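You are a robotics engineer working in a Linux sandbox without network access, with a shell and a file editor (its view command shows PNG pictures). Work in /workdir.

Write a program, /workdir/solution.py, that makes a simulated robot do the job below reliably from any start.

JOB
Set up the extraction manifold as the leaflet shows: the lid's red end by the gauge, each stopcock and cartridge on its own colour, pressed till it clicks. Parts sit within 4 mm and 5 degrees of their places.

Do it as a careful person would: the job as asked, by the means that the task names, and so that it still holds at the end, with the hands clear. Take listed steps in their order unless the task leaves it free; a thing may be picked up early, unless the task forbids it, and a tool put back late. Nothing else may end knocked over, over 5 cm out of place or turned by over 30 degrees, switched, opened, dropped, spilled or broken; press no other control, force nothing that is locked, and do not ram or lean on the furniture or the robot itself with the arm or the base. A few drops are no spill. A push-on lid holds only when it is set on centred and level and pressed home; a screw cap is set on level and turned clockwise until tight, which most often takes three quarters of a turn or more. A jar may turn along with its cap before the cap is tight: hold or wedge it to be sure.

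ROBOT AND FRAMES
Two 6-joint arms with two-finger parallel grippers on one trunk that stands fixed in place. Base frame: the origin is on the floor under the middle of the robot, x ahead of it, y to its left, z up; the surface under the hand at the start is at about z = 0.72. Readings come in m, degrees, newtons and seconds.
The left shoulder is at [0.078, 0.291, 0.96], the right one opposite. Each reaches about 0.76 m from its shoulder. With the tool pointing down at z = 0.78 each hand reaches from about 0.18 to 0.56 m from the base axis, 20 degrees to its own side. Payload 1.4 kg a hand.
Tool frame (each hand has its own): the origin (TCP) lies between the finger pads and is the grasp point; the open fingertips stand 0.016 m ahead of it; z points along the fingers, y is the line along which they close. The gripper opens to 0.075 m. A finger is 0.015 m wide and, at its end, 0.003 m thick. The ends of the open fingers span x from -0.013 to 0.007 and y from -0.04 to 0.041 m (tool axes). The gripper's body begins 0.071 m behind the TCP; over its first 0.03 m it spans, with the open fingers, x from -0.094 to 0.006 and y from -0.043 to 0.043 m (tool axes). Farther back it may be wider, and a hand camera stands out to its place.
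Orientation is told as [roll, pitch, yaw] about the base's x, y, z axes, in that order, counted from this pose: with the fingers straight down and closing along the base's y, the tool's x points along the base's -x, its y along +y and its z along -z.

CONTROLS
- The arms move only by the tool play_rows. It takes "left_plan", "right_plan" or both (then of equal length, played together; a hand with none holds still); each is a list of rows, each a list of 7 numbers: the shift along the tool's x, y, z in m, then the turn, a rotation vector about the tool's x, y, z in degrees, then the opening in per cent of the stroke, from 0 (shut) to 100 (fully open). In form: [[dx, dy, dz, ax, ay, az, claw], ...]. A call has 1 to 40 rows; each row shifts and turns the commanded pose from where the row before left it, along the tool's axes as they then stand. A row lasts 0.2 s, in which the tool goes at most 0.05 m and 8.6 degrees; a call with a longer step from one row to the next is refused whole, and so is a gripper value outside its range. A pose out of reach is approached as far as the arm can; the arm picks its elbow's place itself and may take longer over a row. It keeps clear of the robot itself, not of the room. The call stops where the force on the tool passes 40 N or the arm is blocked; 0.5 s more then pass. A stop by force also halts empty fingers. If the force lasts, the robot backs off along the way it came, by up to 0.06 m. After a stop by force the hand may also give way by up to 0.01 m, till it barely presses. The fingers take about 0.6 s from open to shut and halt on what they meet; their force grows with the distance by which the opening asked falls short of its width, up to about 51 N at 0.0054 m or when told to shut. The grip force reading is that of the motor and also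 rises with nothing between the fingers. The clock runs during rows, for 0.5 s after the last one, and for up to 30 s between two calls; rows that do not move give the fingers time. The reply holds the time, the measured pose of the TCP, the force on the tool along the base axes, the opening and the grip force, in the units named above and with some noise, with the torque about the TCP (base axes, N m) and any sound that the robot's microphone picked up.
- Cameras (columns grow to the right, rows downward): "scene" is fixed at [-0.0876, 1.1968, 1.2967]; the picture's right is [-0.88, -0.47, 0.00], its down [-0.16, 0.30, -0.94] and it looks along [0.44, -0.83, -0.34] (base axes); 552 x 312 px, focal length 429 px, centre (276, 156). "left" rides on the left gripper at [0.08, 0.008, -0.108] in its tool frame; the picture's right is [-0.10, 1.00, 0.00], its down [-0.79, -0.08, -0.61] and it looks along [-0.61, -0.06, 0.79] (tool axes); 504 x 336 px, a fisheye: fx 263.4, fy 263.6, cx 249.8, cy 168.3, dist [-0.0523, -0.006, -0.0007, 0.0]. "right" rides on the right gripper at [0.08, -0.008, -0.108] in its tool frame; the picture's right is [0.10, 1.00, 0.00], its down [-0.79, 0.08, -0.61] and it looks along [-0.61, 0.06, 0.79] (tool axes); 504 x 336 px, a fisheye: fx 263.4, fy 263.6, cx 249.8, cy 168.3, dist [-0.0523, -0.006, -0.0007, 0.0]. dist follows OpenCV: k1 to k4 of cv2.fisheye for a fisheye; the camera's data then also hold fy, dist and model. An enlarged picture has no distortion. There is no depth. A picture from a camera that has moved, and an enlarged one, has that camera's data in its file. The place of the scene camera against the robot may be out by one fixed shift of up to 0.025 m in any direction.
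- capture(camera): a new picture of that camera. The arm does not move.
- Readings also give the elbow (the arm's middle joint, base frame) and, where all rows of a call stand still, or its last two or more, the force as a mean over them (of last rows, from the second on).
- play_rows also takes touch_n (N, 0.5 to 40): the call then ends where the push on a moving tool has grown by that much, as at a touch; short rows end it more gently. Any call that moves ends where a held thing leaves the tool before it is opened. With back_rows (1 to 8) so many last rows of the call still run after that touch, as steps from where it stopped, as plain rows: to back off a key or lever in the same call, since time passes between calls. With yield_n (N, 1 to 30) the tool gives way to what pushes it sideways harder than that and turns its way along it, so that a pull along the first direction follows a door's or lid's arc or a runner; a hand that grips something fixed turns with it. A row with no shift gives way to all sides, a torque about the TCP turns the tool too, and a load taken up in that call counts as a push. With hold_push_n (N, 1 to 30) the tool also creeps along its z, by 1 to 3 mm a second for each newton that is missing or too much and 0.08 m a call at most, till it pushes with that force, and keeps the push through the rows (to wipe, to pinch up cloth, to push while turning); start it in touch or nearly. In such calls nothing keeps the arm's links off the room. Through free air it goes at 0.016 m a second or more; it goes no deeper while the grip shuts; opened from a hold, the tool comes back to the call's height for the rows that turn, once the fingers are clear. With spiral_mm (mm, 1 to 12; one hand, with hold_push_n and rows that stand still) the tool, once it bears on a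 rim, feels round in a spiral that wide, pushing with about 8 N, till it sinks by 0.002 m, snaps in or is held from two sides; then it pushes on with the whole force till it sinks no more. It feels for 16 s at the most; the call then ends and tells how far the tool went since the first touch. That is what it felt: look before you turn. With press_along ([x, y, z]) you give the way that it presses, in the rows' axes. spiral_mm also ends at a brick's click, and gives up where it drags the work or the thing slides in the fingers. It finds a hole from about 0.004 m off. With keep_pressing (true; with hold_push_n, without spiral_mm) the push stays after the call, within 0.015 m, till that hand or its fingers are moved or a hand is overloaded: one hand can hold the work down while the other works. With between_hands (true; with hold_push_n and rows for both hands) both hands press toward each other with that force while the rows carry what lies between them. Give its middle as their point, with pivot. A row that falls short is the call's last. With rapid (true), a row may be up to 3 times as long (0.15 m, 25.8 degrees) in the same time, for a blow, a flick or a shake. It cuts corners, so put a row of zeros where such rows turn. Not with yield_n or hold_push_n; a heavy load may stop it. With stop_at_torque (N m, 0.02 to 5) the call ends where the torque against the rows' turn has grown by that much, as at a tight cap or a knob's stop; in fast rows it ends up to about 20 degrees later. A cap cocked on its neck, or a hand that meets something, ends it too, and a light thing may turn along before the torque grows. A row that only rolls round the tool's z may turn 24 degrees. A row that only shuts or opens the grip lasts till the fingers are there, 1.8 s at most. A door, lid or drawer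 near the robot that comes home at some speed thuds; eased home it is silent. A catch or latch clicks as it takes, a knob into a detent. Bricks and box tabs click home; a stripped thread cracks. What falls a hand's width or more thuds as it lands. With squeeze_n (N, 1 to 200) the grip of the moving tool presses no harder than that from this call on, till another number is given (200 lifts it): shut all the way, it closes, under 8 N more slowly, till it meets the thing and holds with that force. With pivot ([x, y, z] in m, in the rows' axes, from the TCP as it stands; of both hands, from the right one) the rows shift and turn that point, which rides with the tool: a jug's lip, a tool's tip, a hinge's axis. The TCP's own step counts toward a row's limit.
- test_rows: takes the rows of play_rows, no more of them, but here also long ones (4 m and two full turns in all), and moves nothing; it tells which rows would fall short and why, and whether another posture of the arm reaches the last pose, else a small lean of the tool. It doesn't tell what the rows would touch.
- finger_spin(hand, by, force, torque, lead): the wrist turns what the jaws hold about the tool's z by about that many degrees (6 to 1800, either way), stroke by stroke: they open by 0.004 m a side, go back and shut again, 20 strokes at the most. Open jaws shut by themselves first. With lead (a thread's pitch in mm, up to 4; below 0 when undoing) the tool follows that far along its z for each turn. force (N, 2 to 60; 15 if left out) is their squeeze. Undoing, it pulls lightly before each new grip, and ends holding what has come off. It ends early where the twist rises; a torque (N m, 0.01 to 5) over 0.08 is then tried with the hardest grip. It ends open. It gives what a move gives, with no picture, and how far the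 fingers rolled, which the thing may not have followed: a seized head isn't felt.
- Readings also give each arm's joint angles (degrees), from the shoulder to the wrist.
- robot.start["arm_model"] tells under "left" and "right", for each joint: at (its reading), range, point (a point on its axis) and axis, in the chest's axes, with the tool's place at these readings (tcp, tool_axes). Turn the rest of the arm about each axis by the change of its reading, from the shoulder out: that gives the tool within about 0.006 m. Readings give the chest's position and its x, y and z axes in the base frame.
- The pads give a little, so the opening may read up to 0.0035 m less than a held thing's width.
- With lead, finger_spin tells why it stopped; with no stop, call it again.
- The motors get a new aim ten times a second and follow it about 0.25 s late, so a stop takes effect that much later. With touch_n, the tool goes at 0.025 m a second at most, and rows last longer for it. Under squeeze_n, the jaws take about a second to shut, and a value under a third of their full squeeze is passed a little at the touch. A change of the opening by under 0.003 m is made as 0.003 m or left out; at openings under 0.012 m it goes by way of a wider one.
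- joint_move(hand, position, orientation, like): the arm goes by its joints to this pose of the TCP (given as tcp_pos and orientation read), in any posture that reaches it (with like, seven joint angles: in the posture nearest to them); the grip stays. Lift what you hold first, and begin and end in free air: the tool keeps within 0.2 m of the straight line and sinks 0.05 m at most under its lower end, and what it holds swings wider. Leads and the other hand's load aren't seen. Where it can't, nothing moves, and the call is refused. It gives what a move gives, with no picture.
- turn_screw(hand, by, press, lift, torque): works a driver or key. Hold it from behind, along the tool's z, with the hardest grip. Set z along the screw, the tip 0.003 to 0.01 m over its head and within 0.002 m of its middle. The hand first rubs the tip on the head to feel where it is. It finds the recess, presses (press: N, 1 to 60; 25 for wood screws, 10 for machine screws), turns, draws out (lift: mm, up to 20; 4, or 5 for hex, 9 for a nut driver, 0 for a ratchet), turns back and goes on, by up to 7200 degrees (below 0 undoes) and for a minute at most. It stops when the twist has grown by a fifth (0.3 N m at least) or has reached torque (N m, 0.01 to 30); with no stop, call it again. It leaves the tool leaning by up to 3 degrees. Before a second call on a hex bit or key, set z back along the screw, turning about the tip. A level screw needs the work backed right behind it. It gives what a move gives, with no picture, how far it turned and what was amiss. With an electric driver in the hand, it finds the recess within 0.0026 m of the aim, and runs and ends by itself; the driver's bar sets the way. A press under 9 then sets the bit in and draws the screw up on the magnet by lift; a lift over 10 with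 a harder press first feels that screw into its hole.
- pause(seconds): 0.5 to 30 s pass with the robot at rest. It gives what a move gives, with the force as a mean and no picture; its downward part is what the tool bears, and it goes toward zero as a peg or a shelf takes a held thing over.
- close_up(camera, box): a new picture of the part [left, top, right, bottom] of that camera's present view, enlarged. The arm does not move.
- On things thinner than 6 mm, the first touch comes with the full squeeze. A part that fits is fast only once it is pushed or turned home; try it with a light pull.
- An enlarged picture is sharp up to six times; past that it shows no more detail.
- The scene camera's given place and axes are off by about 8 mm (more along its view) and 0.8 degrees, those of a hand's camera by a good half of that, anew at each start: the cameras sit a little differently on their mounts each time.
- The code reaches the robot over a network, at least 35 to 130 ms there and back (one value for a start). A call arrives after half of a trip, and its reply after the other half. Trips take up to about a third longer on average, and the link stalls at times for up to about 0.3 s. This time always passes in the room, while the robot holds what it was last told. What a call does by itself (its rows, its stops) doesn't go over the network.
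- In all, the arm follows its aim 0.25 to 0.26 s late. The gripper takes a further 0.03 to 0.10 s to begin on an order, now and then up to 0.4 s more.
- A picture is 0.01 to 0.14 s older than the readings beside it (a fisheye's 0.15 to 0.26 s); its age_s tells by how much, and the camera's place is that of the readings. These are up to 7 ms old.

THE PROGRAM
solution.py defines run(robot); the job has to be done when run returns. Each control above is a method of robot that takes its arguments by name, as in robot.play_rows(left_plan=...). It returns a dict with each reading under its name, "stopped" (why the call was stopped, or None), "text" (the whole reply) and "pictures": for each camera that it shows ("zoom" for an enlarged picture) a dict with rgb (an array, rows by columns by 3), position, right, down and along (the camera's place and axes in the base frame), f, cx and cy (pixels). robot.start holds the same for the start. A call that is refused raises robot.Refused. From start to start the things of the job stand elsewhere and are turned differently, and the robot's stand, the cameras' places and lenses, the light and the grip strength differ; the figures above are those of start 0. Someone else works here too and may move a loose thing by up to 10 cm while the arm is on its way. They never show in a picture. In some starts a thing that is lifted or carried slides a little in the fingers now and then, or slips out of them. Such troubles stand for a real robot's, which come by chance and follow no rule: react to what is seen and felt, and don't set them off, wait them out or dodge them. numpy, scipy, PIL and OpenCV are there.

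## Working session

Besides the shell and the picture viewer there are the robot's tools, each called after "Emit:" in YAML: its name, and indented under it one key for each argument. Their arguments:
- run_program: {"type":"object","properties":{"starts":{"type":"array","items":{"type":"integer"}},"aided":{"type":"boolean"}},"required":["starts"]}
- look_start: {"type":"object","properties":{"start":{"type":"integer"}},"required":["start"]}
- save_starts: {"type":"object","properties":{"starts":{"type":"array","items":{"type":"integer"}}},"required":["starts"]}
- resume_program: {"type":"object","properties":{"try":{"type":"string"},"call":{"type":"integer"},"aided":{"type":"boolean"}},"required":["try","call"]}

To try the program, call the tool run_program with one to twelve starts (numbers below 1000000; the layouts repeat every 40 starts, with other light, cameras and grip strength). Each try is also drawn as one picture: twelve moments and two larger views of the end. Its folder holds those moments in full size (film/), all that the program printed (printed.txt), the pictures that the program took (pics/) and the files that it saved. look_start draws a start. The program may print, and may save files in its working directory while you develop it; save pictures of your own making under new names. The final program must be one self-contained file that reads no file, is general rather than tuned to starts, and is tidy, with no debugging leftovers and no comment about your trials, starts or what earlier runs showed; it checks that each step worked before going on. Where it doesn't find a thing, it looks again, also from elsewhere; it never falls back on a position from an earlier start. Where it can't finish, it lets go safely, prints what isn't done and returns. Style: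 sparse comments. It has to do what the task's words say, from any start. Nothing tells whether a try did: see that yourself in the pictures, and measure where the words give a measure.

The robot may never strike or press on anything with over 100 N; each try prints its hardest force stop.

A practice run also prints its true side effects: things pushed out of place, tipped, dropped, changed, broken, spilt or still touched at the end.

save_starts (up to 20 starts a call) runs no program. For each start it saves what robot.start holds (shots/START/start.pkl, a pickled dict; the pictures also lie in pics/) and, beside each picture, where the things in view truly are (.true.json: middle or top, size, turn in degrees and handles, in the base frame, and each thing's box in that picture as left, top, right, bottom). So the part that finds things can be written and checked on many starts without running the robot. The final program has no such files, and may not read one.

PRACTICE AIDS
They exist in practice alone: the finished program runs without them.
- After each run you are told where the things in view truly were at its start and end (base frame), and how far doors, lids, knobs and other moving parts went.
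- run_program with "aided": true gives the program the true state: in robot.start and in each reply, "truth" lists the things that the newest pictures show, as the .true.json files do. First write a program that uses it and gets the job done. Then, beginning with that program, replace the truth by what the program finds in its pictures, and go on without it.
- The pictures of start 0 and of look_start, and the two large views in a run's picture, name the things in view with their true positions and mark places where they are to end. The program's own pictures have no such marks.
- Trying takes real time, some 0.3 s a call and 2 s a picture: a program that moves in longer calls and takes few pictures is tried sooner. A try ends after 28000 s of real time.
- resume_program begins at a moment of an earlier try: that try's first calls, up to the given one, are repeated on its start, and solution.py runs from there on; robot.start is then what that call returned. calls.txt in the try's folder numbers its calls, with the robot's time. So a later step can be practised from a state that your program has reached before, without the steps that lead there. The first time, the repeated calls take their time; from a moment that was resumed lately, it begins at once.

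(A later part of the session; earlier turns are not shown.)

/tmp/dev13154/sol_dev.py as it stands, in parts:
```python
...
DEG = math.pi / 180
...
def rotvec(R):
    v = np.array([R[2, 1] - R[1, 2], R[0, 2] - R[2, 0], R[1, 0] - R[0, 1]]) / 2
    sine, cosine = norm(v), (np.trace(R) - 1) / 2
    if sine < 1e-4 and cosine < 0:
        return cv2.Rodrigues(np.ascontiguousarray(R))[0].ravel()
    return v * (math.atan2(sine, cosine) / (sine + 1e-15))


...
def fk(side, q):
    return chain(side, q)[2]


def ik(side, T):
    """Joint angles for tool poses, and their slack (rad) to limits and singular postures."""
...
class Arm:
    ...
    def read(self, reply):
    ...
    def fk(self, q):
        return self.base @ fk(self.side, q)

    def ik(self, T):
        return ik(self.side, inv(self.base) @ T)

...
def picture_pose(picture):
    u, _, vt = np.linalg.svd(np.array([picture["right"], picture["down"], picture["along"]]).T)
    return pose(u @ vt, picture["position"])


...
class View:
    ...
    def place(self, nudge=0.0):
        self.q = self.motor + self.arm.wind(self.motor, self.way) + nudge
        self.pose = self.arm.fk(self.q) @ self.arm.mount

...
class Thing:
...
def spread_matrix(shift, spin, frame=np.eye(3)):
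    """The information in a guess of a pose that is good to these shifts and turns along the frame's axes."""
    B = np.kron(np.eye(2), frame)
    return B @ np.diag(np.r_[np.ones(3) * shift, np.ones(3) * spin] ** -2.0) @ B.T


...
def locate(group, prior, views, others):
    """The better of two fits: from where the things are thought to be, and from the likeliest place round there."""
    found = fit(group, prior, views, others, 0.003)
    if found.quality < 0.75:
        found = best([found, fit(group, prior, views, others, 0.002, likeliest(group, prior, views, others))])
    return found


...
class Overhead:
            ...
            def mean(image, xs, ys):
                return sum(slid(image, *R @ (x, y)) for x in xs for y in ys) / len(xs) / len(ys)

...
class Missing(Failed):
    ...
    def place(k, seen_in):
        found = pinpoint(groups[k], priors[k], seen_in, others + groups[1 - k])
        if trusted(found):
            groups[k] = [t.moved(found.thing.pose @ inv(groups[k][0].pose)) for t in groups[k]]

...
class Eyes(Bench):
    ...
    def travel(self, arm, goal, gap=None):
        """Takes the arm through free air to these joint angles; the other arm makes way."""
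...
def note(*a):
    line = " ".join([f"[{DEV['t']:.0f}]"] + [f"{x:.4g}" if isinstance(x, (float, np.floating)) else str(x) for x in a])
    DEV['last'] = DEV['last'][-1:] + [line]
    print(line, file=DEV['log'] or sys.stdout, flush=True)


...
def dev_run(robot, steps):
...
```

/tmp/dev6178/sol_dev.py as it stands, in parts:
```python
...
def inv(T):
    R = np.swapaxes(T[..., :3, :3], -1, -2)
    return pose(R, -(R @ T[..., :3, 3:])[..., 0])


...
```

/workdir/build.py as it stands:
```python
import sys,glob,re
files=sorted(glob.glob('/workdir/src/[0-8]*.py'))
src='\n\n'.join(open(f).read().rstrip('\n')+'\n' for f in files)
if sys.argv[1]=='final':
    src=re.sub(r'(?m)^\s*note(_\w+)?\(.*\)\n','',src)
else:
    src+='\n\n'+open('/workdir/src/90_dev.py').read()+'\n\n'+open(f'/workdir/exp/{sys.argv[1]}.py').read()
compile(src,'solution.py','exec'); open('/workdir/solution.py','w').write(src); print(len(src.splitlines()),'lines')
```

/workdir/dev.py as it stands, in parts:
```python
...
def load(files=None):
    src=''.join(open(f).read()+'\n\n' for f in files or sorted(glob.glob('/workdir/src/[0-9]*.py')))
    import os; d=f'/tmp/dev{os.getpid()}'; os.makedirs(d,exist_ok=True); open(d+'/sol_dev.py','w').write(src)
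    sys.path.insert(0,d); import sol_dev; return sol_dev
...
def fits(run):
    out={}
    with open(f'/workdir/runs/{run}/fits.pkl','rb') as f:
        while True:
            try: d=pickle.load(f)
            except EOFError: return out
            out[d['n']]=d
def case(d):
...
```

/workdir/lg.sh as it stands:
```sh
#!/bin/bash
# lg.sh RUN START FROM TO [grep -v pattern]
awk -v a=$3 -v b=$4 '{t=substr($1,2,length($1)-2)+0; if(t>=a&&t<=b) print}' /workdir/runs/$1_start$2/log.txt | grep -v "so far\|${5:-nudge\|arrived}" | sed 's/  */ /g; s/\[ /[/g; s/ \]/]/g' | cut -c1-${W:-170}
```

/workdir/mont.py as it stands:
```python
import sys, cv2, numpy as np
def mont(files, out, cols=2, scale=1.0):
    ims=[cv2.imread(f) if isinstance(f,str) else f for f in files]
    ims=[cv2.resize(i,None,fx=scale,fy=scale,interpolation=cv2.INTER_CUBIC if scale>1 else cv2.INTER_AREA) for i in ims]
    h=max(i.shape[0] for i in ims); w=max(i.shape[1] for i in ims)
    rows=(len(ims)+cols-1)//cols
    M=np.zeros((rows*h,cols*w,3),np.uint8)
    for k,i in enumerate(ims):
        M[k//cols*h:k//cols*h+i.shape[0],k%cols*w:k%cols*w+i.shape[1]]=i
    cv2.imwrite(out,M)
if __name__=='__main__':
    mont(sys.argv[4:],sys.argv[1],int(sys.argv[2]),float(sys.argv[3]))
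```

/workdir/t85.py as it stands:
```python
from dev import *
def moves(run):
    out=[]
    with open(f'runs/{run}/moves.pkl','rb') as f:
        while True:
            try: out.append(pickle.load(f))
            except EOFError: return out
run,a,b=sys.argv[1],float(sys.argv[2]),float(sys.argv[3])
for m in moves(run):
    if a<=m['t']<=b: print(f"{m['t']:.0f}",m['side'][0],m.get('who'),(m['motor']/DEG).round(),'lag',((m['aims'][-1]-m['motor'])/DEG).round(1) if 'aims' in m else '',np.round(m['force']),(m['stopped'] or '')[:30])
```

View /workdir/v/a.png

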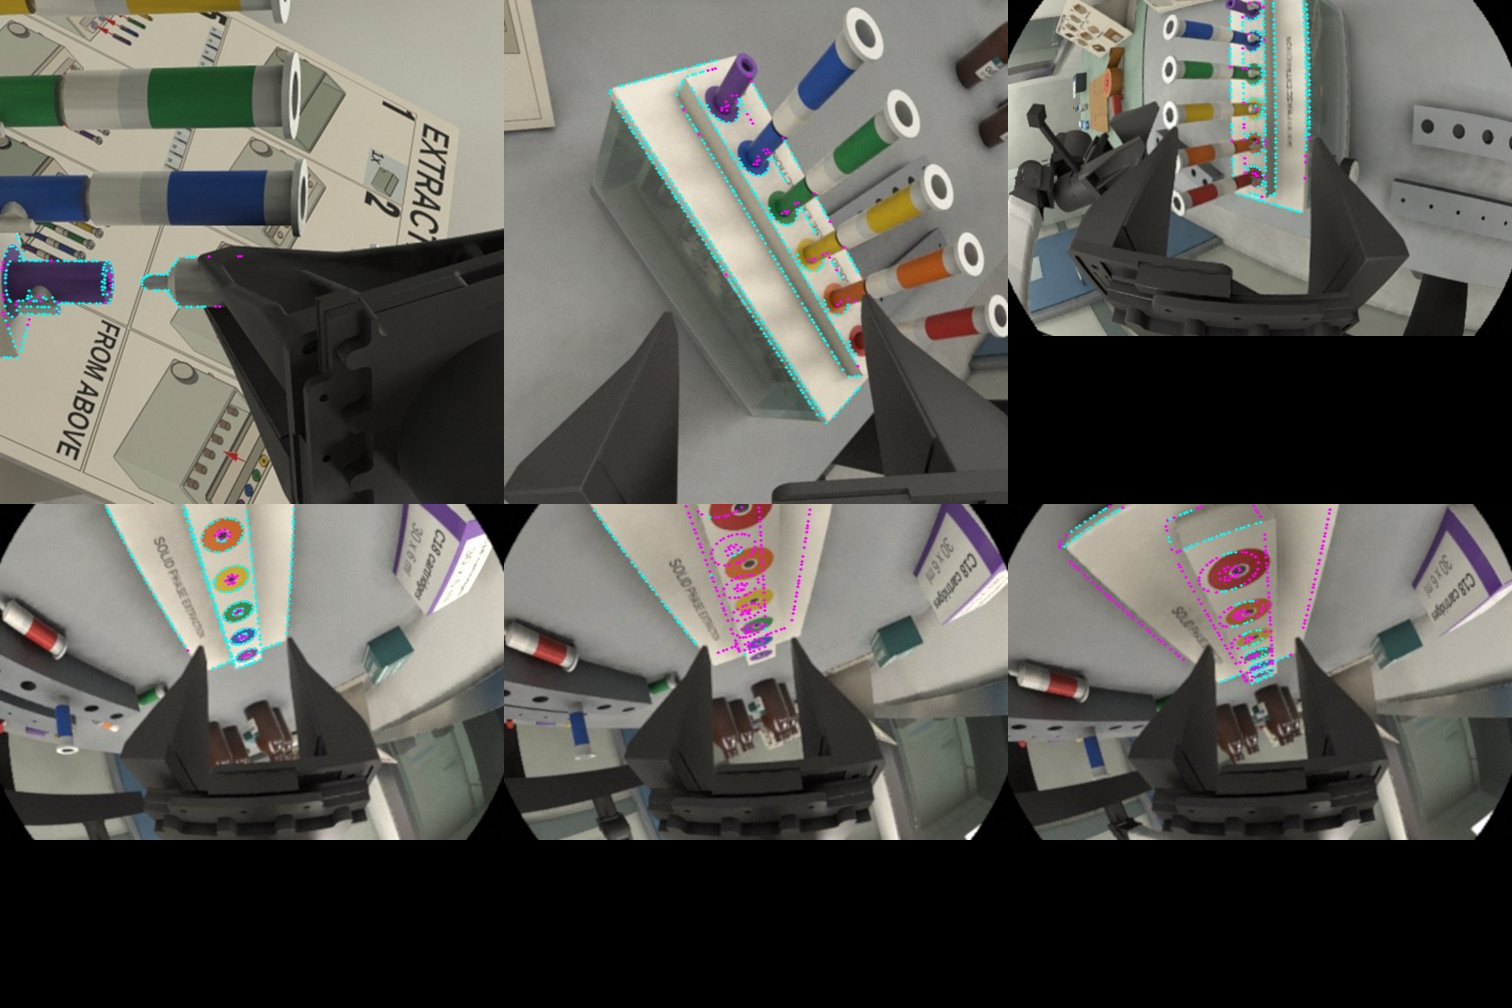

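```bash
cd /workdir && grep -n "fit4[3-9] \|fit5[0-9] " runs/023_start22/log.txt | cut -c1-160; T=$(grep "fit44 " runs/023_start22/log.txt | head -1 | sed 's/\[\([0-9]*\)\].*/\1/'); ./lg.sh 023 22 $((T-12)) $((T+25)) | cut -c1-180; python3 t85.py 023_start22 $((T-2)) $((T+12)) | cut -c1-200
```

```text
253:[349] fit43 sight vial q0.75 0.67/121 0.85/150 [-0.62  0.94  0.8 ] [-1.22  0.45  0.04]
254:[349] fit43 sight carrier q0.86 0.93/115 0.85/375 [-0.67  0.58 -0.69] [-0.29 -0.27  0.39]
263:[360] fit44 spot lid q0.78 [ 6.87 -3.11  4.07] [-0.14  0.   -0.02]
267:[362] fit45 spot lid q0.18 [ 9.22 -7.3   0.85] [-0.04 -0.05 -0.51]
280:[376] fit46 search lid q0.50 0.15/341 0.69/335 0.70/287 [-0.67  0.38 -0.92] [0.19 0.09 0.91]
284:[382] fit47 spot lid q0.17 [ 7.06 -1.53 -1.03] [-0.07  0.01 -1.29]
295:[389] fit48 search lid q0.76 0.83/350 0.82/334 0.63/328 [-2.26  0.2   1.48] [-0.   -0.03 -0.74]
299:[392] fit49 spot lid q0.16 [-7.15  1.61 -3.17] [ 0.03  0.05 -0.65]
308:[398] fit50 search lid q0.56 0.13/343 0.73/333 0.83/336 [ 1.46 -0.29 -0.24] [-0.07  0.03  0.47]
312:[402] fit51 spot lid q0.18 [ 9.51 -2.51 -1.68] [-0.06 -0.   -1.22]
321:[407] fit52 search lid q0.81 0.83/349 0.80/334 0.81/336 [-0.3  -0.16  0.97] [-0.01 -0.05 -0.28]
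325:[411] fit53 spot lid q0.77 [ 6.86 -3.6   6.92] [-0.44 -0.41 -0.85]
326:[412] fit54 spot lid q0.52 0.78/289 0.31/347 [ 0.07 -0.78  0.53] [-0.05 -0.13  0.04]
344:[432] fit55 search lid q0.41 0.16/348 0.83/352 0.22/325 [-28.23  15.26 -79.09] [4.49 7.62 0.67]
356:[444] fit56 search lid q0.66 0.84/332 0.74/314 0.32/239 [-24.73  15.79 -77.19] [4.73 7.8  0.35]
360:[454] fit57 spot lid q0.75 [ 4.79 -0.84  9.03] [-0.32 -0.01  0.3 ]
361:[455] fit58 spot lid q0.47 0.69/266 0.30/311 [ 0.48  1.73 -2.04] [ 0.22  0.27 -0.14]
366:[463] fit59 hold lid q0.36 [ 1.4  -0.63 -1.44] [-1.29 -5.19 -0.73]
[349] fit43 sight vial q0.75 0.67/121 0.85/150 [-0.62 0.94 0.8] [-1.22 0.45 0.04]
[349] fit43 sight carrier q0.86 0.93/115 0.85/375 [-0.67 0.58 -0.69] [-0.29 -0.27 0.39]
[349] SEATED vial [-0.54 -0.51 1.42] [-0.81 0.86 -0.36]
[349] CHECKPOINT vial call 259 cpu 43 wall 538
[349] == lid 0 2.2
[349] leg left 3.931 tilt 30 [-7.02 -2.67 39.16] w0.028 to tank [0.47 0.32 0.83]
[349] travel right 18 [25. -22. 112. 75. 90. 0.]
[356] travel left 21 [21.47 69.59 39.46 47.62 64.17 -77.96]
[360] fit44 spot lid q0.78 [6.87 -3.11 4.07] [-0.14 0. -0.02]
[360] leg left 4.852 tilt 40 [-8.41 -2.26 38.39] w0.028 to tank [0.47 0.32 0.83]
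[360] travel left 4 [18.34 75.15 30.72 50.26 52.97 -80.13]
[362] fit45 spot lid q0.18 [9.22 -7.3 0.85] [-0.04 -0.05 -0.51]
[362] TROUBLE the lid is not where it was [0.62 0.04 0.74]
[362] watch left -1.228
[362] travel left 10 [27.77 45.82 72.54 30.39 95.12 -113.81]
[366] watch left -0.1655
[366] travel left 6 [30.04 41.1 72.64 45.54 98.51 -82.37]
[368] watch right -0.6369
[368] travel left 14 [25. -22. 112. 75. 90. 0.]
[371] travel right 20 [5.65 71.82 32.7 69.96 43.86 104.1]
[376] fit46 search lid q0.50 0.15/341 0.69/335 0.70/287 [-0.67 0.38 -0.92] [0.19 0.09 0.91]
[376] leg left 4.639 tilt 40 [-8.41 -2.26 38.39] w0.028 to tank [0.47 0.32 0.83]
[376] travel left 15 [18.43 71.71 38.76 45.17 53.52 -79.08]
[382] fit47 spot lid q0.17 [7.06 -1.53 -1.03] [-0.07 0.01 -1.29]
[382] TROUBLE the lid is not where it was [0.62 0.04 0.74]
[382] watch left -1.213
[382] travel left 10 [27.76 45.62 72.89 30.24 95.12 -113.81]
[385] watch left -0.1655
[385] travel left 6 [30.04 40.9 72.98 45.4 98.51 -82.37]
360 l None [ 21.  69.  39.  44.  62. -80.] lag  [-11.   4.   1.] 
362 l None [ 18.  75.  32.  46.  50. -82.] lag  [-10.   2.   1.] 
366 l None [  28.   46.   71.   27.   93. -116.] lag  [ 7. -5. -0.] 
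368 l None [ 30.  41.  72.  42.  96. -85.] lag  [ 7. -3.  0.] 
371 l None [ 25. -22. 112.  71.  88.  -2.] lag  [ 2. -3.  3.] 
```

```bash
cd /workdir && python3 t85.py 023_start22 1558 1570 | cut -c1-220; cat t85.py; ls runs/023_start22 | grep -v "^f[0-9]\|^cp_"
```

```text
1559 l follow [ 13.  55.  48.  75. 150.  89.] lag [ 0.1  1.8 -0.1  0.1  0.4 -0.5] [-10.   5.   1.] 
1560 l press [ 14.  56.  49.  74. 153.  89.] lag [-0.5  1.8  2.8 -1.6 -5.9 -0.8] [ 5. -4.  9.] 
1562 l press [ 13.  54.  51.  73. 150.  89.] lag [-0.5  1.6  1.4 -0.2 -7.8 -0.9] [-1.  0.  6.] 
1563 l press [ 13.  55.  49.  74. 148.  89.] lag [ -0.2   5.    2.6  -0.4 -10.8  -0.9] [-7.  2. 13.] 
1564 l press [ 13.  55.  48.  74. 149.  89.] lag [ 0.1 -0.2  1.5 -0.7 -0.8 -0.1] [ 6. -3.  3.] 
1566 l grip [ 13.  55.  49.  74. 149.  89.] lag [ 0.  -0.   1.1 -0.7 -0.7 -0.1] [0. 0. 0.] 
1568 l follow [ 13.  60.  23.  72. 149.  88.] lag [ 0.1  2.  -1.6 23.1 -0.8  0.9] [-7.  6. -5.] 
from dev import *
def moves(run):
    out=[]
    with open(f'runs/{run}/moves.pkl','rb') as f:
        while True:
            try: out.append(pickle.load(f))
            except EOFError: return out
run,a,b=sys.argv[1],float(sys.argv[2]),float(sys.argv[3])
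for m in moves(run):
    if a<=m['t']<=b: print(f"{m['t']:.0f}",m['side'][0],m.get('who'),(m['motor']/DEG).round(),'lag',((m['aims'][-1]-m['motor'])/DEG).round(1) if 'aims' in m else '',np.round(m['force']),(m['stopped'] or '')[:30])
calls.txt
film
film.png
fits.pkl
log.txt
moves.pkl
pics
printed.txt
solution.py
```

```bash
cd /workdir && cat runs/02[0-3]_start*/log.txt | grep "SAYS" | sed 's/^\[[0-9]*\] //' | sed 's/[0-9.-]\+/N/g' | cut -c1-110 | sort | uniq -c | sort -rn | head -20; R=runs/023_start22; python3 mont.py v/a.png 3 1 $R/f045_spot0.jpg $R/f047_spot0.jpg $R/f053_spot0.jpg $R/f046_search0.jpg $R/f048_search0.jpg $R/f050_search0.jpg; cat src/40_fit.py
```

```text
    248 SAYS heard: snap
     46 SAYS stopped in row N (left hand): the arm was blocked; the commanded pose is now the measured one
     13 SAYS stopped in row N (right hand): the arm was blocked; the commanded pose is now the measured one
     11 SAYS the left forearm leant on something, up to N N
      9 SAYS right hand out of reach, approached as far as the arm can: row N (row N: joint N at its end (N is at the 
      5 SAYS left hand out of reach, approached as far as the arm can: row N (row N: the arm can't take that pose from
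      3 SAYS stopped in row N (right hand): the held thing left the tool; the commanded pose is now the measured one
      3 SAYS stopped in row N (right hand): the force on the tool passed its limit at N N (the readings are from after
      3 SAYS heard: thud
      1 SAYS stopped in row N (left hand): the held thing left the tool; the commanded pose is now the measured one
      1 SAYS stopped in row N (left hand): the arm was blocked (forearm on something outside); the commanded pose is n
      1 SAYS right hand out of reach, approached as far as the arm can: row N (row N: the arm can't take that pose fro
      1 SAYS heard: pop
# ------------------------------------------------------- fitting shapes to pictures

DRAWS = np.random.default_rng(0).normal(size=(600, 6)) * (np.arange(600) > 5)[:, None]
BARREL = np.array([0.0065 * heading(a * DEG) + z * EZ for a in range(0, 360, 10) for z in np.arange(0.011, 0.033, 0.0012)])


@dataclass(eq=False)
class Thing:
    kind: str
    pose: np.ndarray
    colour: int = UNKNOWN
    host: "Thing" = None
    depth: float = 0.0
    lost: bool = False
    fast: bool = False

    def __str__(self):
        return self.kind if self.colour == UNKNOWN else f"{COLOURS[self.colour]} {self.kind}"

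    @property
    def shape(self):
        return SHAPES[self.kind]

    @property
    def solids(self):
        own = self.shape.solids
        return replace(own, pose=self.pose @ own.pose, paint=np.where(own.paint == OWN, self.colour, own.paint))

    @property
    def hull(self):
        return replace(HULLS[self.kind], pose=self.pose @ HULLS[self.kind].pose)

    @property
    def axis(self):
        return self.pose[:3, 2]

    @property
    def upright(self):
        return self.pose[2, 2] > 0.7

    @property
    def root(self):
        return self.host.root if self.host else self

    def at(self, z=0.0, x=0.0, y=0.0):
        return apply(self.pose, [x, y, z])

    @property
    def centre(self):
        return self.at(EXTENT[self.kind][2] / 2)

    @property
    def corners(self):
        return apply(self.pose, np.array(list(product((-0.5, 0.5), (-0.5, 0.5), (0, 1)))) * EXTENT[self.kind])

    def moved(self, change):
        return replace(self, pose=change @ self.pose)


def edge_strength(inner, outer, inside, outside, step):
    """From 0 to 1: how much two colours (hsv) and the step between them look like an edge between these paints."""
    coloured = (inner >= 0) & (inner < WHITE)
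    suits = likeness(np.where(inner == GLASS, UNKNOWN, inner), inside, 0.7 * coloured) * likeness(outer, outside)
    suits *= 1 - 0.9 * ((coloured | (inner == GLASS) | (inner == BRASS)) & (inner != outer)) * likeness(inner, outside)
    suits *= (inside[..., 2] < outside[..., 2]) | ~np.isin(inner, (DARK, AMBER, GLASS)) | np.isin(outer, (DARK, AMBER))
    return (0.03 + suits) * step ** 2 / (step ** 2 + 0.1 ** 2)


class Outline:
    """The edges of a thing that a view should show, and the steps in colour found across them."""

    def __init__(self, thing, view, others, reach=0.0):
        shape, own = thing.shape, thing.solids
        here, onward = shape.edges(apply(inv(thing.pose), view.eye))
        P = own.points(shape.k, here)
        pixels = view.project(P)
        along = view.project(own.points(shape.k, onward)) - pixels
        keep = np.flatnonzero((shape.lot < norm(along) / 5) & view.sees(pixels))
        keep = keep[in_sight(P[keep], view.eye, *view.other_arm)]
        P, pixels, k = P[keep], pixels[keep], shape.k[keep]
        normal = unit(along[keep] @ [[0, 1], [-1, 0]])

        scene = Solids.join([own] + [t.hull if t.kind == "tank" else t.solids for t in others])
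        depth, hit, face = (a.reshape(2, -1) for a in scene.cast(view.eye, view.rays(np.r_[pixels - normal, pixels + normal])))
        flip = (hit[1] == k) & (hit[0] != k)
        normal[flip] *= -1
        depth, hit, face = (np.where(flip, a[::-1], a) for a in (depth, hit, face))
        distance = norm(P - view.eye)
        shown = (hit[0] == k) & ((hit[1] != k) | (face[0] != face[1])) & (depth[1] > distance - 0.003 - 3 * distance / view.lens.f[0])
        paint = np.where((hit < 0) | (hit >= len(own)) & (scene.paint[hit] == GLASS), UNKNOWN, scene.paint[hit])
        alike = paint[0] == paint[1]
        shown &= ~alike | (((face[0] != face[1]) | own.mark[k] | (depth[1] > distance + 0.004)) & (paint[0] != GLASS))

        self.view, self.k, self.points = view, k[shown], P[shown]
        self.pixels, self.normal, self.paint = pixels[shown], normal[shown], paint[:, shown]
        self.scale = view.lens.f[0] / norm(thing.centre - view.eye)
        if reach and len(self):
            self._find_steps(int(np.clip(reach * self.scale, 3, 45)) + 3)

    def __len__(self):
        return len(self.k)

    def _find_steps(self, span):
        ticks = np.arange(-span, span + 1.0)
        line = self.pixels[:, None] + ticks[:, None] * self.normal[:, None]
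        aside = self.normal[:, None] @ [[0, 1], [-1, 0]]
        rgb = sum(sample(self.view.balanced, line + s * aside) for s in (-1, 0, 1)) / 3
        slope = norm(rgb[:, 2:] - rgb[:, :-2])
        before, peak, after = slope[:, :-2], slope[:, 1:-1], slope[:, 2:]
        hsv, seen = hsv_of(rgb), self.view.sees(line)
        tops = (peak > before) & (peak >= after) & seen[:, :-4] & seen[:, 4:]
        self.strength = tops * edge_strength(*self.paint[:, :, None], hsv[:, :-4], hsv[:, 4:], peak)
        self.places = ticks[2:-2] + np.clip((after - before) / (4 * peak - 2 * (after + before) + 1e-9), -0.5, 0.5)

    def misses(self, pixels, blur):
        """For the edge points at these pixels: how far off the likeliest step is, and its weight."""
        miss = self.places - ((pixels - self.pixels) * self.normal).sum(1)[:, None]
        score = self.strength / (1 + (miss / blur) ** 2) ** 2
        chosen = np.arange(len(self)), score.argmax(1)
        return miss[chosen], score[chosen]

    def scores(self, pixels=None):
        return self.misses(self.pixels if pixels is None else pixels, 2 + 0.00015 * self.scale)[1]

    def agreement(self, changes, blur):
        """For each rigid change of the thing, the summed strength of the blurred picture's steps under its edges."""
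        few, width = slice(None, None, len(self) // 70 + 1), max(blur * self.scale, 1.2)
        image = cv2.blur(self.view.balanced, (int(0.75 * width) * 2 + 1,) * 2)
        pixels = self.view.project(self.points[few] @ changes[:, :3, :3].transpose(0, 2, 1) + changes[:, None, :3, 3])
        inside, outside = (sample(image, pixels + side * width * self.normal[few]) for side in (-1, 1))
        strength = edge_strength(*self.paint[:, few], hsv_of(inside), hsv_of(outside), norm(outside - inside) * 0.7)
        return len(self) * (strength * self.view.sees(pixels)).mean(1)


def spread_matrix(shift, spin, frame=np.eye(3)):
    """The information in a guess of a pose that is good to these shifts and turns along the frame's axes."""
    B = np.kron(np.eye(2), frame)
    return B @ np.diag(np.r_[np.ones(3) * shift, np.ones(3) * spin] ** -2.0) @ B.T


def outlines_of(group, view, others, reach=0.0):
    outlines = [Outline(t, view, others + [u for u in group if u is not t], reach) for t in group]
    return [o for o in outlines if len(o)]


def likeliest(group, prior, views, others):
    """The rigid change of these things, among many drawn from the prior, that best lays their edges on those seen."""
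    outlines = [o for view in views for o in outlines_of(group, view, others)]
    spread, leaders = np.linalg.cholesky(inv(prior)), np.zeros((6, 6))
    for count, shrink, blur in (600, 1.2, 0.002), (240, 0.35, 0.0012), (120, 0.12, 0.0007):
        trials = np.tile(leaders, (count // 6, 1)) + shrink * DRAWS[:count]
        changes = motion(trials @ spread.T, group[0].centre)
        score = sum(o.agreement(changes, blur) for o in outlines) / (sum(map(len, outlines)) + 30) - 0.004 * norm(trials) ** 2
        leaders = trials[np.argsort(-score)[:6]]
    return changes[score.argmax()]


@dataclass
class Fit:
    thing: Thing
    change: np.ndarray
    scores: list
    views: list

    @property
    def count(self):
        return sum(map(len, self.scores))

    @property
    def quality(self):
        return sum(s.sum() for s in self.scores) / (self.count + 5)


STEADY, FIXED, LOOSE = (spread_matrix(*spread) for spread in ((0.0003, 0.001), (1e-6, 1e-6), (0.003, 0.012)))


def fit_all(groups, priors, views, others, reach, changes=None):
    """Moves rigid groups of things, and the cameras, till the things' edges lie on those in the views.

    The priors, and the changes to begin from, are those of the groups and then those of the views."""
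    n, centres = len(groups), [group[0].centre for group in groups] + [view.eye for view in views]
    changes = np.array(changes or [np.eye(4)] * len(centres))
    for near in reach, reach / 2.5, reach / 6:
        placed, begun, outlines = [[t.moved(c) for t in group] for group, c in zip(groups, changes)], inv(changes), []
        for k, i in product(range(n), range(n, len(centres))):
            rest = others + [t for group in placed if group is not placed[k] for t in group]
            outlines += [(k, i, o) for o in outlines_of(placed[k], views[i - n].moved(changes[i]), rest, 1.5 * near)]
        for blur in near * np.array([1, 0.8, 0.6, 0.45]):
            H, scores = np.zeros((6 * len(centres),) * 2), [[np.zeros(0) for _ in views] for _ in groups]
            g = -np.concatenate([prior @ twist_of(*at) for prior, *at in zip(priors, changes, centres)])
            pivots, now = [apply(*at) for at in zip(changes, centres)], [v.moved(c) for v, c in zip(views, changes[n:])]
            for k, prior in enumerate(priors):
                H[6 * k:6 * k + 6, 6 * k:6 * k + 6] = prior
            for k, i, o in outlines:
                view, P = now[i - n], apply(changes[k] @ begun[k], o.points)
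                pixels = view.project(P)
                miss, score = o.misses(pixels, max(blur * o.scale, 1.2 + 0.0001 * o.scale))
                scores[k][i - n] = np.r_[scores[k][i - n], o.scores(pixels)]
                move = np.einsum("ni,nij->nj", o.normal, view.lens.slope(view.local(P))) @ view.pose[:3, :3].T
                J = np.hstack([move, cross(P - pivots[k], move), -move, cross(pivots[i] - P, move)])
                weight = score / (0.6 + 0.0001 * o.scale) ** 2 / (1 + len(P) / 60)
                both = np.r_[6 * k:6 * k + 6, 6 * i:6 * i + 6]
                H[np.ix_(both, both)] += J.T @ (J * weight[:, None])
                g[both] += J.T @ (miss * weight)
            changes = np.array([motion(*step) for step in zip(np.linalg.solve(H, g).reshape(-1, 6), pivots)]) @ changes
    return [Fit(group[0].moved(change), change, s, now) for group, change, s in zip(groups, changes, scores)]


def fit(group, prior, views, others, reach, start=np.eye(4)):
    """The last view is taken to be right, unless there are many."""
    plays = [STEADY] * (len(views) - 1) + [STEADY if len(views) > 3 else FIXED]
    return fit_all([group], [prior] + plays, views, others, reach, [start] + [np.eye(4)] * len(views))[0]


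def best(fits):
    return max(fits, key=lambda found: found.quality, default=None)


def locate(group, prior, views, others):
    """The better of two fits: from where the things are thought to be, and from the likeliest place round there."""
    found = fit(group, prior, views, others, 0.003)
    if found.quality < 0.75:
        found = best([found, fit(group, prior, views, others, 0.002, likeliest(group, prior, views, others))])
    return found


def best_roll(stopcock, views, others):
    """The stopcock turned about its axis to where its handle shows, or at least isn't missed."""
    def pale_patches(view):
        """Rays to the barrel, and how much more they look white than coloured."""
        points = apply(stopcock.pose, BARREL)
        rays, pixels = unit(points - view.eye), view.project(points)
        facing = -(rays * unit(apply(stopcock.pose, BARREL * (1, 1, 0)) - stopcock.at())).sum(1)
        seen = (facing > 0.45) & view.sees(pixels) & in_sight(points, view.eye, *view.other_arm)
        hsv = hsv_of(sample(view.balanced, pixels))
        return rays, seen * facing * (2 * likeness(PALE, hsv) - 1)

    def worth(place):
        guess, total = replace(stopcock, pose=place), -abs(spin_between(stopcock.pose, place))
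        handle = guess.solids.paint == PALE
        for view, (rays, pale) in zip(views, patches):
            total += pale[guess.solids[handle].cast(view.eye, rays)[0] < norm(stopcock.centre - view.eye)].sum()
            for o in outlines_of([guess], view, others, 0.0012):
                total += (o.misses(o.pixels, 2 + 0.0006 * o.scale)[1] - 0.35)[handle[o.k]].sum()
        return total

    patches = [pale_patches(view) for view in views]
    places = stopcock.pose @ pose(turn(2, np.arange(-180, 180, 12) * DEG))
    return replace(stopcock, pose=max(places[places[:, 2, 1] < 0.3], key=worth))


def pinpoint(group, prior, views, others):
    """Like locate, with any turn of a stopcock about its axis."""
    found = locate(group, prior, views, others)
    if group[0].kind == "stopcock":
        found = fit([best_roll(found.thing, views, others)], prior, views, others, 0.002)
    return found
```

View /workdir/v/a.png

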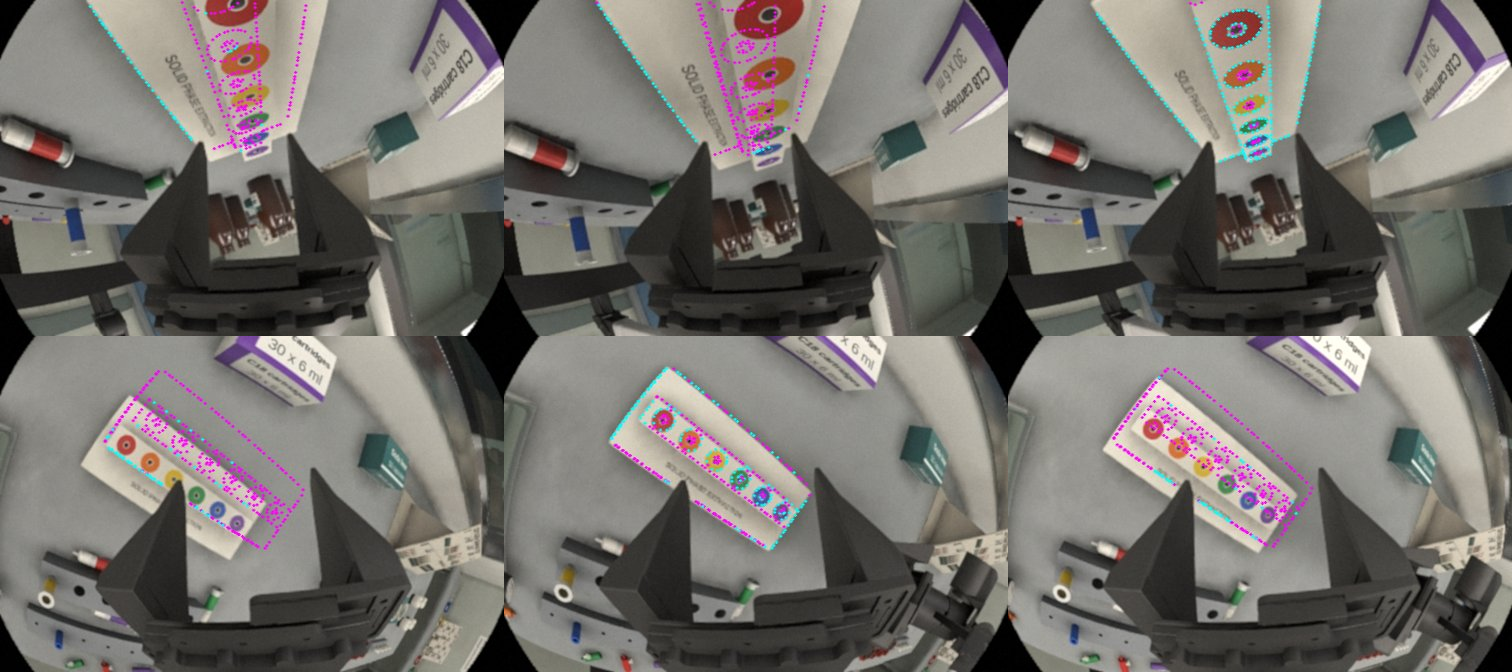

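```bash
cd /workdir && sed -n 1,110p src/30_view.py; ls runs/023_start22/pics | head -5; ls runs/023_start22/pics | wc -l; sed -n 255,285p runs/023_start22/calls.txt | cut -c1-150
```

```text
# ---------------------------------------------------------------- the cameras

OFFSET_SPREAD = np.array([1.2, 0.5, 0.7, 1.8, 1.6, 2.2]) * DEG
MOUNT_SPREAD = np.array([0.003] * 3 + [0.45 * DEG] * 3)
WOBBLE = np.array([0.1, 0.06, 0.06, 0.08, 0.08, 0.12]) * DEG
OPEN_TIPS = np.array([[0.0028, -0.04, 0.015], [0.0038, 0.04, 0.015]])


def picture_pose(picture):
    u, _, vt = np.linalg.svd(np.array([picture["right"], picture["down"], picture["along"]]).T)
    return pose(u @ vt, picture["position"])


def sample(image, pixels, how=cv2.INTER_LINEAR):
    """The image at these pixels; zero outside."""
    shape = pixels.shape[:-1]
    count = math.prod(shape)
    grid = np.full((count // 1024 + 1, 1024, 2), -9, np.float32)
    grid.reshape(-1, 2)[:count] = np.clip(pixels.reshape(-1, 2), -9, 2000)
    return cv2.remap(image, grid, None, how).reshape((-1,) + image.shape[2:])[:count].reshape(shape + image.shape[2:])


class Lens:
    def __init__(self, picture):
        self.f = np.array([picture["f"], picture.get("fy", picture["f"])])
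        self.centre = np.array([picture["cx"], picture["cy"]]) - 0.5
        self.dist = picture["dist"] if picture.get("model") == "fisheye" else None
        self.size = np.array(picture["rgb"].shape[1::-1])

    def _stretch(self, angle):
        a = angle * angle
        return 1 + a * (self.dist[0] + a * (self.dist[1] + a * (self.dist[2] + a * self.dist[3])))

    def project(self, X):
        if self.dist is None:
            return self.centre + self.f * X[..., :2] / np.maximum(X[..., 2:], 1e-6)
        r = np.hypot(X[..., 0], X[..., 1]) + 1e-12
        angle = np.minimum(np.arctan2(r, X[..., 2]), 1.6)
        return self.centre + self.f * X[..., :2] * (angle * self._stretch(angle) / r)[..., None]

    def rays(self, pixels):
        xy = (np.asarray(pixels) - self.centre) / self.f
        if self.dist is None:
            return unit(np.concatenate([xy, np.ones_like(xy[..., :1])], -1))
        angle = r = np.minimum(norm(xy)[..., None], 1.3) + 1e-12
        for _ in range(8):
            angle = r / self._stretch(angle)
        return unit(np.concatenate([xy * np.sin(angle) / r, np.cos(angle)], -1))

    def slope(self, X):
        """How the pixels move with the points."""
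        here = self.project(X)
        return np.stack([(self.project(X + 1e-6 * axis) - here) / 1e-6 for axis in np.eye(3)], -1)


def hand_mask(lens, mount, gap):
    """Where a hand's camera sees past its gripper."""
    mask = np.ones(lens.size[::-1], np.uint8)
    if lens.dist is not None:
        mask[:] = 0
        cv2.circle(mask, lens.centre.round().astype(int), int(0.94 * lens.f[0]), 1, -1)
    blocks = [[(x, s * (gap / 2 + y), z) for x, z, thick in FINGER for y in (-0.0004, thick + 0.0015)] for s in (1, -1)]
    blocks.append([(x, y, z) for x in (-0.094, 0.008) for y in (-0.066, 0.066) for z in (-0.052, -0.08)])
    for corners in map(np.array, blocks):
        t = np.linspace(0, 0.5, 4)[:, None, None, None]
        points = (corners * t + corners[:, None] * (1 - t)).reshape(-1, 3)
        pixels = np.clip(lens.project(apply(inv(mount), points)), -5000, 5000)
        cv2.fillConvexPoly(mask, cv2.convexHull(pixels.round().astype(np.int32)), 0)
    return cv2.erode(mask, np.ones((5, 5)), borderValue=0)


class View:
    """A hand camera's picture with the place it was taken from."""

    def __init__(self, picture, arm, other_arm=(np.zeros((0, 3)), np.zeros(0))):
        self.rgb, self.lens, self.arm, self.other_arm = picture["rgb"], Lens(picture), arm, other_arm
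        self.motor, self.way, self.gap = arm.motor, arm.way, arm.gap
        self.place()

    def place(self, nudge=0.0):
        self.q = self.motor + self.arm.wind(self.motor, self.way) + nudge
        self.pose = self.arm.fk(self.q) @ self.arm.mount

    @property
    def eye(self):
        return self.pose[:3, 3]

    def moved(self, change):
        view = copy(self)
        view.pose, view.mask, view.balanced = change @ self.pose, self.mask, self.balanced
        return view

    @cached_property
    def mask(self):
        return hand_mask(self.lens, self.arm.mount, self.gap)

    @cached_property
    def balanced(self):
        """The picture with the bench at about 1 in each channel."""
        rgb = self.rgb.astype(np.float32) / self.arm.cast
        thin = rgb[::4, ::4][self.mask[::4, ::4] > 0]
        plain = thin[np.ptp(thin, axis=1) < 0.12 * thin.max(1)].mean(1)
        return rgb / np.float32(np.clip(np.median(np.r_[plain, 160]), 120, 200))

    def local(self, points):
        return (np.asarray(points) - self.eye) @ self.pose[:3, :3]

    def project(self, points):
        return self.lens.project(self.local(points))

000_left.json
000_left.png
000_right.json
000_right.png
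000_scene.json
572
255 347.7 s play_rows
256 349.3 s play_rows
257 349.4 s close_up
258 349.4 s close_up
259 351.1 s pause
260 355.6 s play_rows
261 360.5 s play_rows
262 360.6 s capture
263 362.3 s play_rows
264 362.4 s capture
265 365.5 s play_rows
266 365.5 s capture
267 367.8 s play_rows
268 367.8 s capture
269 371.4 s play_rows
270 376.4 s play_rows
271 376.5 s capture
272 381.8 s play_rows
273 381.9 s capture
274 384.9 s play_rows
275 384.9 s capture
276 387.3 s play_rows
277 387.4 s capture
278 388.7 s play_rows
279 388.8 s capture
280 392.1 s play_rows
281 392.1 s capture
282 395.0 s play_rows
283 395.1 s capture
284 397.5 s play_rows
285 397.5 s capture
```

```bash
cd /workdir && cat > t115.py <<'EOF'
from dev import *
import json,glob
run=sys.argv[1]
js=[(f,json.load(open(f))) for f in sorted(glob.glob(f'runs/{run}/pics/*.json'))]
print(js[60][0],{k:v for k,v in js[60][1].items()})
F=fits(run)
for f in F:
    if f['n'] in (44,45,46,47,48,50,53,54):
        v=f['views'][0] if f['n']!=54 else f['views'][1]
        T=fk(v['side'],v['motor'])
        rgb=cv2.imdecode(v['png'],1)
        # match by picture
        for name,j in js:
            if v['side'] in name:
                im=cv2.imread(name[:-5]+'.png')
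                if im is not None and im.shape==rgb.shape and abs(im[...,::-1].astype(int)-rgb).mean()<0.5:
                    P=picture_pose(j); M=inv(T)@P
                    print(f['n'],name[-14:],(v['motor']/DEG).round(1),(1000*M[:3,3]).round(1),(rotvec(M[:3,:3])/DEG).round(1),j.get('age_s'))
EOF
python3 t115.py 023_start22
```

```text
runs/023_start22/pics/1116_zoom.json {'position': [0.3947, 0.0946, 0.8871], 'right': [0.9726, -0.1469, 0.1806], 'down': [-0.1933, -0.9421, 0.2741], 'along': [0.1298, -0.3015, -0.9446], 'f': 774.5, 'cx': 284.0, 'cy': 292.5, 'age_s': 0.234}Traceback (most recent call last):
  File "/workdir/t115.py", line 8, in <module>
    if f['n'] in (44,45,46,47,48,50,53,54):
       ~^^^^^
TypeError: 'int' object is not subscriptable
```

```bash
cd /workdir && sed -i 's/^for f in F:/for f in F.values():/; s/^print(js\[60\].*//' t115.py && python3 t115.py 023_start22; grep -n "def \|^class" dev.py
```

```text
44 /296_left.json [ 21.5  69.2  38.6  43.5  61.5 -80.4] [  79.2    7.7 -108.3] [-28.5 -31.4  91.8] 0.249
45 /298_left.json [ 17.9  74.7  31.5  45.8  50.4 -82.5] [  78.8    7.8 -108.2] [-28.6 -31.4  91.9] 0.237
46 /300_left.json [  27.6   45.7   71.1   26.8   92.8 -116. ] [  79.3    8.1 -108.4] [-28.4 -31.3  91.9] 0.227
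47 /308_left.json [ 18.2  72.1  39.   40.7  50.9 -81.1] [  78.7    8.7 -108.4] [-28.6 -31.4  92. ] 0.228
48 /310_left.json [  27.5   45.4   71.9   27.    92.4 -116.3] [  79.3    8.1 -108.5] [-28.5 -31.2  91.8] 0.238
50 /318_left.json [  27.7   44.8   72.3   26.4   92.6 -115.9] [  79.5    8.  -108.4] [-28.4 -31.3  91.9] 0.228
53 /331_left.json [ 16.   70.7  39.4  42.7  49.9 -83.9] [  78.7    8.3 -108.1] [-28.6 -31.3  91.9] 0.247
54 /333_left.json [ 16.1  76.5  32.5  43.7  49.2 -85. ] [  78.9    8.1 -108.2] [-28.6 -31.4  91.9] 0.237
4:def load(files=None):
10:def survey(s,run='009'):
18:def show(ims,name,cols=2,scale=1.0): mont([np.ascontiguousarray(i[...,::-1]) if i.ndim==3 else cv2.cvtColor(i,cv2.COLOR_GRAY2BGR) for i in ims],f'/workdir/v/{name}.png',cols,scale)
19:def calibrated(s,run='009',extra=None):
32:def draw(view,things,others=(),scale=1,crop=None,reach=.002):
44:def ortho(v,T,w,h,res):
46:def bench(s,fresh=False):
58:def fits(run):
65:def case(d):
```

```bash
cd /workdir && sed -n 56,80p dev.py && cat > t116.py <<'EOF'
from dev import *
F=fits('023_start22')
for n,i,prev in ((46,0,45),(50,0,49),(45,0,44),(47,0,None),(54,1,53)):
    things,views,others=case(F[n])[:3]
    lid=Thing(**F[48]['found'][0]); v=views[i]; arm=v.arm
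    res=[]
    rng=np.random.default_rng(0)
    for k in range(60):
        w=copy(v); w.place(rng.normal(size=6)*np.array([2,3,4,4,4,4])*DEG)
        f=locate([lid],spread_matrix(0.01,0.03),[w],[])
        res.append((f.quality,f,w))
        if f.quality>0.7: break
    q,f,w=max(res,key=lambda r:r[0])
    cam=inv(f.change)@w.pose
    qq=arm.ik(cam@inv(arm.mount))[0]
    print(n,f'q{q:.2f}','true-read',((qq-v.q)/DEG).round(1),'prev-read',prev and ((F[prev]['views'][0]['motor']-v.motor)/DEG).round(1))
EOF
python3 t116.py
```

```text
    B.views=V; B.outline=cv2.convexHull(np.float32([t.corners[:, :2] for t in B.things]).reshape(-1, 2))[:, 0]
    return B
def fits(run):
    out={}
    with open(f'/workdir/runs/{run}/fits.pkl','rb') as f:
        while True:
            try: d=pickle.load(f)
            except EOFError: return out
            out[d['n']]=d
def case(d):
    V=[]
    for w in d['views']:
        v=View.__new__(View); v.rgb=cv2.imdecode(w['png'],1); v.lens=Lens.__new__(Lens); v.lens.__dict__.update(w['lens'])
        a=v.arm=Arm.__new__(Arm); a.__dict__.update({k:w[k] for k in('side','mount','cast','base','offset')})
        v.__dict__.update({k:w[k] for k in('motor','way','gap','q','pose')}); v.other_arm=w.get('other_arm',(np.zeros((0,3)),np.zeros(0))); V.append(v)
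    mk=lambda t:Thing(**{k:x for k,x in t.items() if k in Thing.__dataclass_fields__})
    th=d['thing']
    return ([mk(t) for t in th] if isinstance(th,list) else mk(th)),V,[mk(t) for t in d['others']]
46 q0.82 true-read [-0.6  0.3 -5.7  0.2 -1.1  0.1] prev-read [ -9.7  29.  -39.6  19.  -42.4  33.5]
50 q0.84 true-read [-0.1  0.1 -1.7 -0.5 -0.1  0. ] prev-read [ -6.6  27.  -37.6  19.  -31.   35.9]
45 q0.73 true-read [ 0.  -5.1 12.5 -5.9  0.6  0.4] prev-read [ 3.6 -5.6  7.1 -2.3 11.1  2.1]
47 q0.70 true-read [ 0.2 -2.   6.6 -2.9  0.4  0.6] prev-read None
54 q0.73 true-read [ 0.  -3.9  8.1 -3.9  0.3  0.5] prev-read [-0.1 -5.8  6.9 -1.   0.7  1.1]
```

```bash
cd /workdir && grep "CHECKPOINT survey" runs/023_start22/log.txt; sed -n 30,50p runs/023_start22/calls.txt | grep pause; ls runs/023_start22/cp_* | sort -t_ -k3 -n | head -2; cat > exp/h.py <<'EOF'
def flow(a, b):
    g = [cv2.cvtColor(i, cv2.COLOR_RGB2GRAY) for i in (a, b)]
    orb = cv2.ORB_create(600, fastThreshold=8)
    m = np.zeros(g[0].shape, np.uint8); m[:170] = 255
    (k0, d0), (k1, d1) = (orb.detectAndCompute(i, m) for i in g)
    M = sorted(cv2.BFMatcher(cv2.NORM_HAMMING, True).match(d0, d1), key=lambda x: x.distance)[:60]
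    return np.median([np.subtract(k1[x.trainIdx].pt, k0[x.queryIdx].pt) for x in M], 0)


def run(robot):
    def steps(job):
        arm = job.arms[0]
        for q in ([21.47, 69.59, 39.46, 47.62, 64.17, -77.96], [18.34, 75.15, 30.72, 50.26, 52.97, -80.13], [27.77, 45.82, 72.54, 30.39, 95.12, -113.81],
                  [18.43, 71.71, 38.76, 45.17, 53.52, -79.08], [27.76, 45.62, 72.89, 30.24, 95.12, -113.81]):
            job.travel(arm, np.array(q) * DEG, 0.04)
            m0 = arm.motor
            pics = [job.robot.capture(camera="left")["pictures"]["left"]["rgb"] for _ in range(3)]
            ms = []
            for _ in range(3):
                r = job.robot.pause(seconds=0.5)
                arm.read(r)
                ms.append((arm.motor - m0) / DEG)
                pics.append(job.robot.capture(camera="left")["pictures"]["left"]["rgb"])
            note("AT", m0 / DEG, "then", *ms, "flow", *[flow(p, pics[-1]) for p in pics[:-1]])
    dev_run(robot, steps)
EOF
python3 build.py h
```

```text
[40] CHECKPOINT survey call 33 cpu 20 wall 154
33 60.7 s pause
runs/023_start22/cp_60.7.pkl
runs/023_start22/cp_113.9.pkl
3092 lines
```

Emit:
resume_program:
  try: "023_start22"
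  call: 33

```text
start 22: the program ran to its end; ended at 100 s after 53 calls; force stops 0; side effects: none; picture: runs/025_start22/film.png
truly, at the start (base frame, m): vacuum tank middle [0.479, 0.302, 0.779], turned 1.0 degrees; vial carrier middle [0.52, 0.624, 0.753], turned 84.0 degrees; collection vial middle [0.387, 0.727, 0.773], turned -110.0 degrees; collection vial middle [0.373, 0.689, 0.773], turned -110.0 degrees; collection vial middle [0.36, 0.651, 0.773], turned -110.0 degrees; collection vial middle [0.346, 0.614, 0.773], turned -110.0 degrees; collection vial middle [0.333, 0.576, 0.773], turned -110.0 degrees; collection vial middle [0.319, 0.539, 0.773], turned -110.0 degrees; manifold lid middle [0.634, 0.031, 0.736], turned -100.0 degrees; red stopcock middle [0.304, 0.046, 0.726], turned -68.0 degrees; orange stopcock middle [0.312, 0.264, 0.728], turned 9.0 degrees; yellow stopcock middle [0.329, -0.069, 0.728], turned 81.0 degrees; green stopcock middle [0.292, 0.108, 0.728], turned -139.0 degrees; blue stopcock middle [0.365, 0.135, 0.749], turned -90.0 degrees; purple stopcock middle [0.314, -0.02, 0.726], turned -170.0 degrees; red cartridge middle [0.5, 0.099, 0.729], turned 89.0 degrees
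truly, at the end (base frame, m): vacuum tank middle [0.479, 0.302, 0.779], turned 1.0 degrees; vial carrier middle [0.52, 0.624, 0.753], turned 84.0 degrees; collection vial middle [0.387, 0.727, 0.773], turned -110.0 degrees; collection vial middle [0.373, 0.689, 0.773], turned -110.0 degrees; collection vial middle [0.36, 0.651, 0.773], turned -110.0 degrees; collection vial middle [0.346, 0.614, 0.773], turned -110.0 degrees; collection vial middle [0.333, 0.576, 0.773], turned -110.0 degrees; collection vial middle [0.319, 0.539, 0.773], turned -110.0 degrees; manifold lid middle [0.634, 0.031, 0.736], turned -100.0 degrees; red stopcock middle [0.304, 0.046, 0.726], turned -68.0 degrees; orange stopcock middle [0.312, 0.264, 0.728], turned 9.0 degrees; yellow stopcock middle [0.329, -0.069, 0.728], turned 81.0 degrees; green stopcock middle [0.292, 0.108, 0.728], turned -139.0 degrees; blue stopcock middle [0.365, 0.135, 0.749], turned -90.0 degrees; purple stopcock middle [0.314, -0.02, 0.726], turned -170.0 degrees; red cartridge middle [0.5, 0.099, 0.729], turned 89.0 degrees
```

```bash
cd /workdir && cut -c1-330 runs/025_start22/log.txt
```

```text
[0] anchored left True [-0.17 -0.1  -0.16  0.24  0.01 -0.  ]
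[0] anchored right True [ 0.02 -0.09  0.06 -0.14 -0.03  0.01]
[0] travel right 11 [ 25. -22. 112.  75.  90.   0.]
[65] arrived [-0.11 -0.3  -0.06  0.01 -0.17 -0.19]
[65] travel left 26 [ 21.47  69.59  39.46  47.62  64.17 -77.96]
[71] arrived [ 0.35  0.65 -1.03 -0.6  -0.25 -0.14]
[71] AT [ 21.72  69.77  37.81  43.03  60.99 -80.49] then [-0.    0.04 -0.07  0.02  0.    0.  ] [-0.01  0.04 -0.07  0.01  0.    0.  ] [-0.01  0.04 -0.07  0.01  0.    0.  ] flow [-2.  0.] [0. 0.] [0. 0.] [0. 0.] [0. 0.]
[71] travel left 4 [ 18.34  75.15  30.72  50.26  52.97 -80.13]
[76] arrived [-0.32 -0.08  0.69  0.27  0.29 -0.18]
[76] AT [ 17.68  74.59  30.79  46.69  50.31 -82.7 ] then [ 0.    0.01 -0.47 -0.06 -0.11  0.01] [ 0.01  0.01 -0.48 -0.07 -0.11  0.01] [ 0.01  0.04 -0.57  0.02 -0.1   0.  ] flow [-11.76 -13.91] [-10.37 -12.27] [-8.4  -9.95] [0. 0.] [0. 0.]
[76] travel left 10 [  27.77   45.82   72.54   30.39   95.12 -113.81]
[83] arrived [-0.2   0.56 -0.45  0.76 -0.    0.01]
[83] AT [  27.46   45.91   71.53   27.12   92.61 -116.2 ] then [ 0.02 -0.02  0.47 -0.12  0.09 -0.1 ] [ 0.02 -0.03  0.47 -0.11  0.1  -0.1 ] [ 0.03 -0.07  0.5  -0.11  0.09 -0.1 ] flow [37.   -5.88] [31.05 -5.18] [28.6  -5.24] [0. 0.] [0. 0.]
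[83] travel left 10 [ 18.43  71.71  38.76  45.17  53.52 -79.08]
[90] arrived [-0.08 -0.06  0.07  0.1   0.12 -0.04]
[90] AT [ 18.01  71.18  38.21  41.43  50.69 -81.19] then [-0.   -0.01 -0.01 -0.   -0.1   0.2 ] [-0.01  0.02 -0.08  0.02 -0.1   0.2 ] [-0.01  0.03 -0.08  0.01 -0.09  0.2 ] flow [-4.8  -4.99] [-2.4  -2.44] [0. 0.] [0. 0.] [0. 0.]
[90] travel left 10 [  27.76   45.62   72.89   30.24   95.12 -113.81]
[96] arrived [-0.14  0.53 -0.42  0.61  0.09  0.21]
[96] AT [  27.51   45.67   71.91   26.81   92.7  -116.  ] then [ 0.02 -0.02  0.05 -0.08  0.09 -0.1 ] [ 0.02 -0.06  0.11 -0.1   0.09 -0.1 ] [ 0.03 -0.06  0.11 -0.1   0.09 -0.1 ] flow [0. 0.] [0. 0.] [0. 0.] [0. 0.] [0. 0.]
[96] cpu 1.368
```

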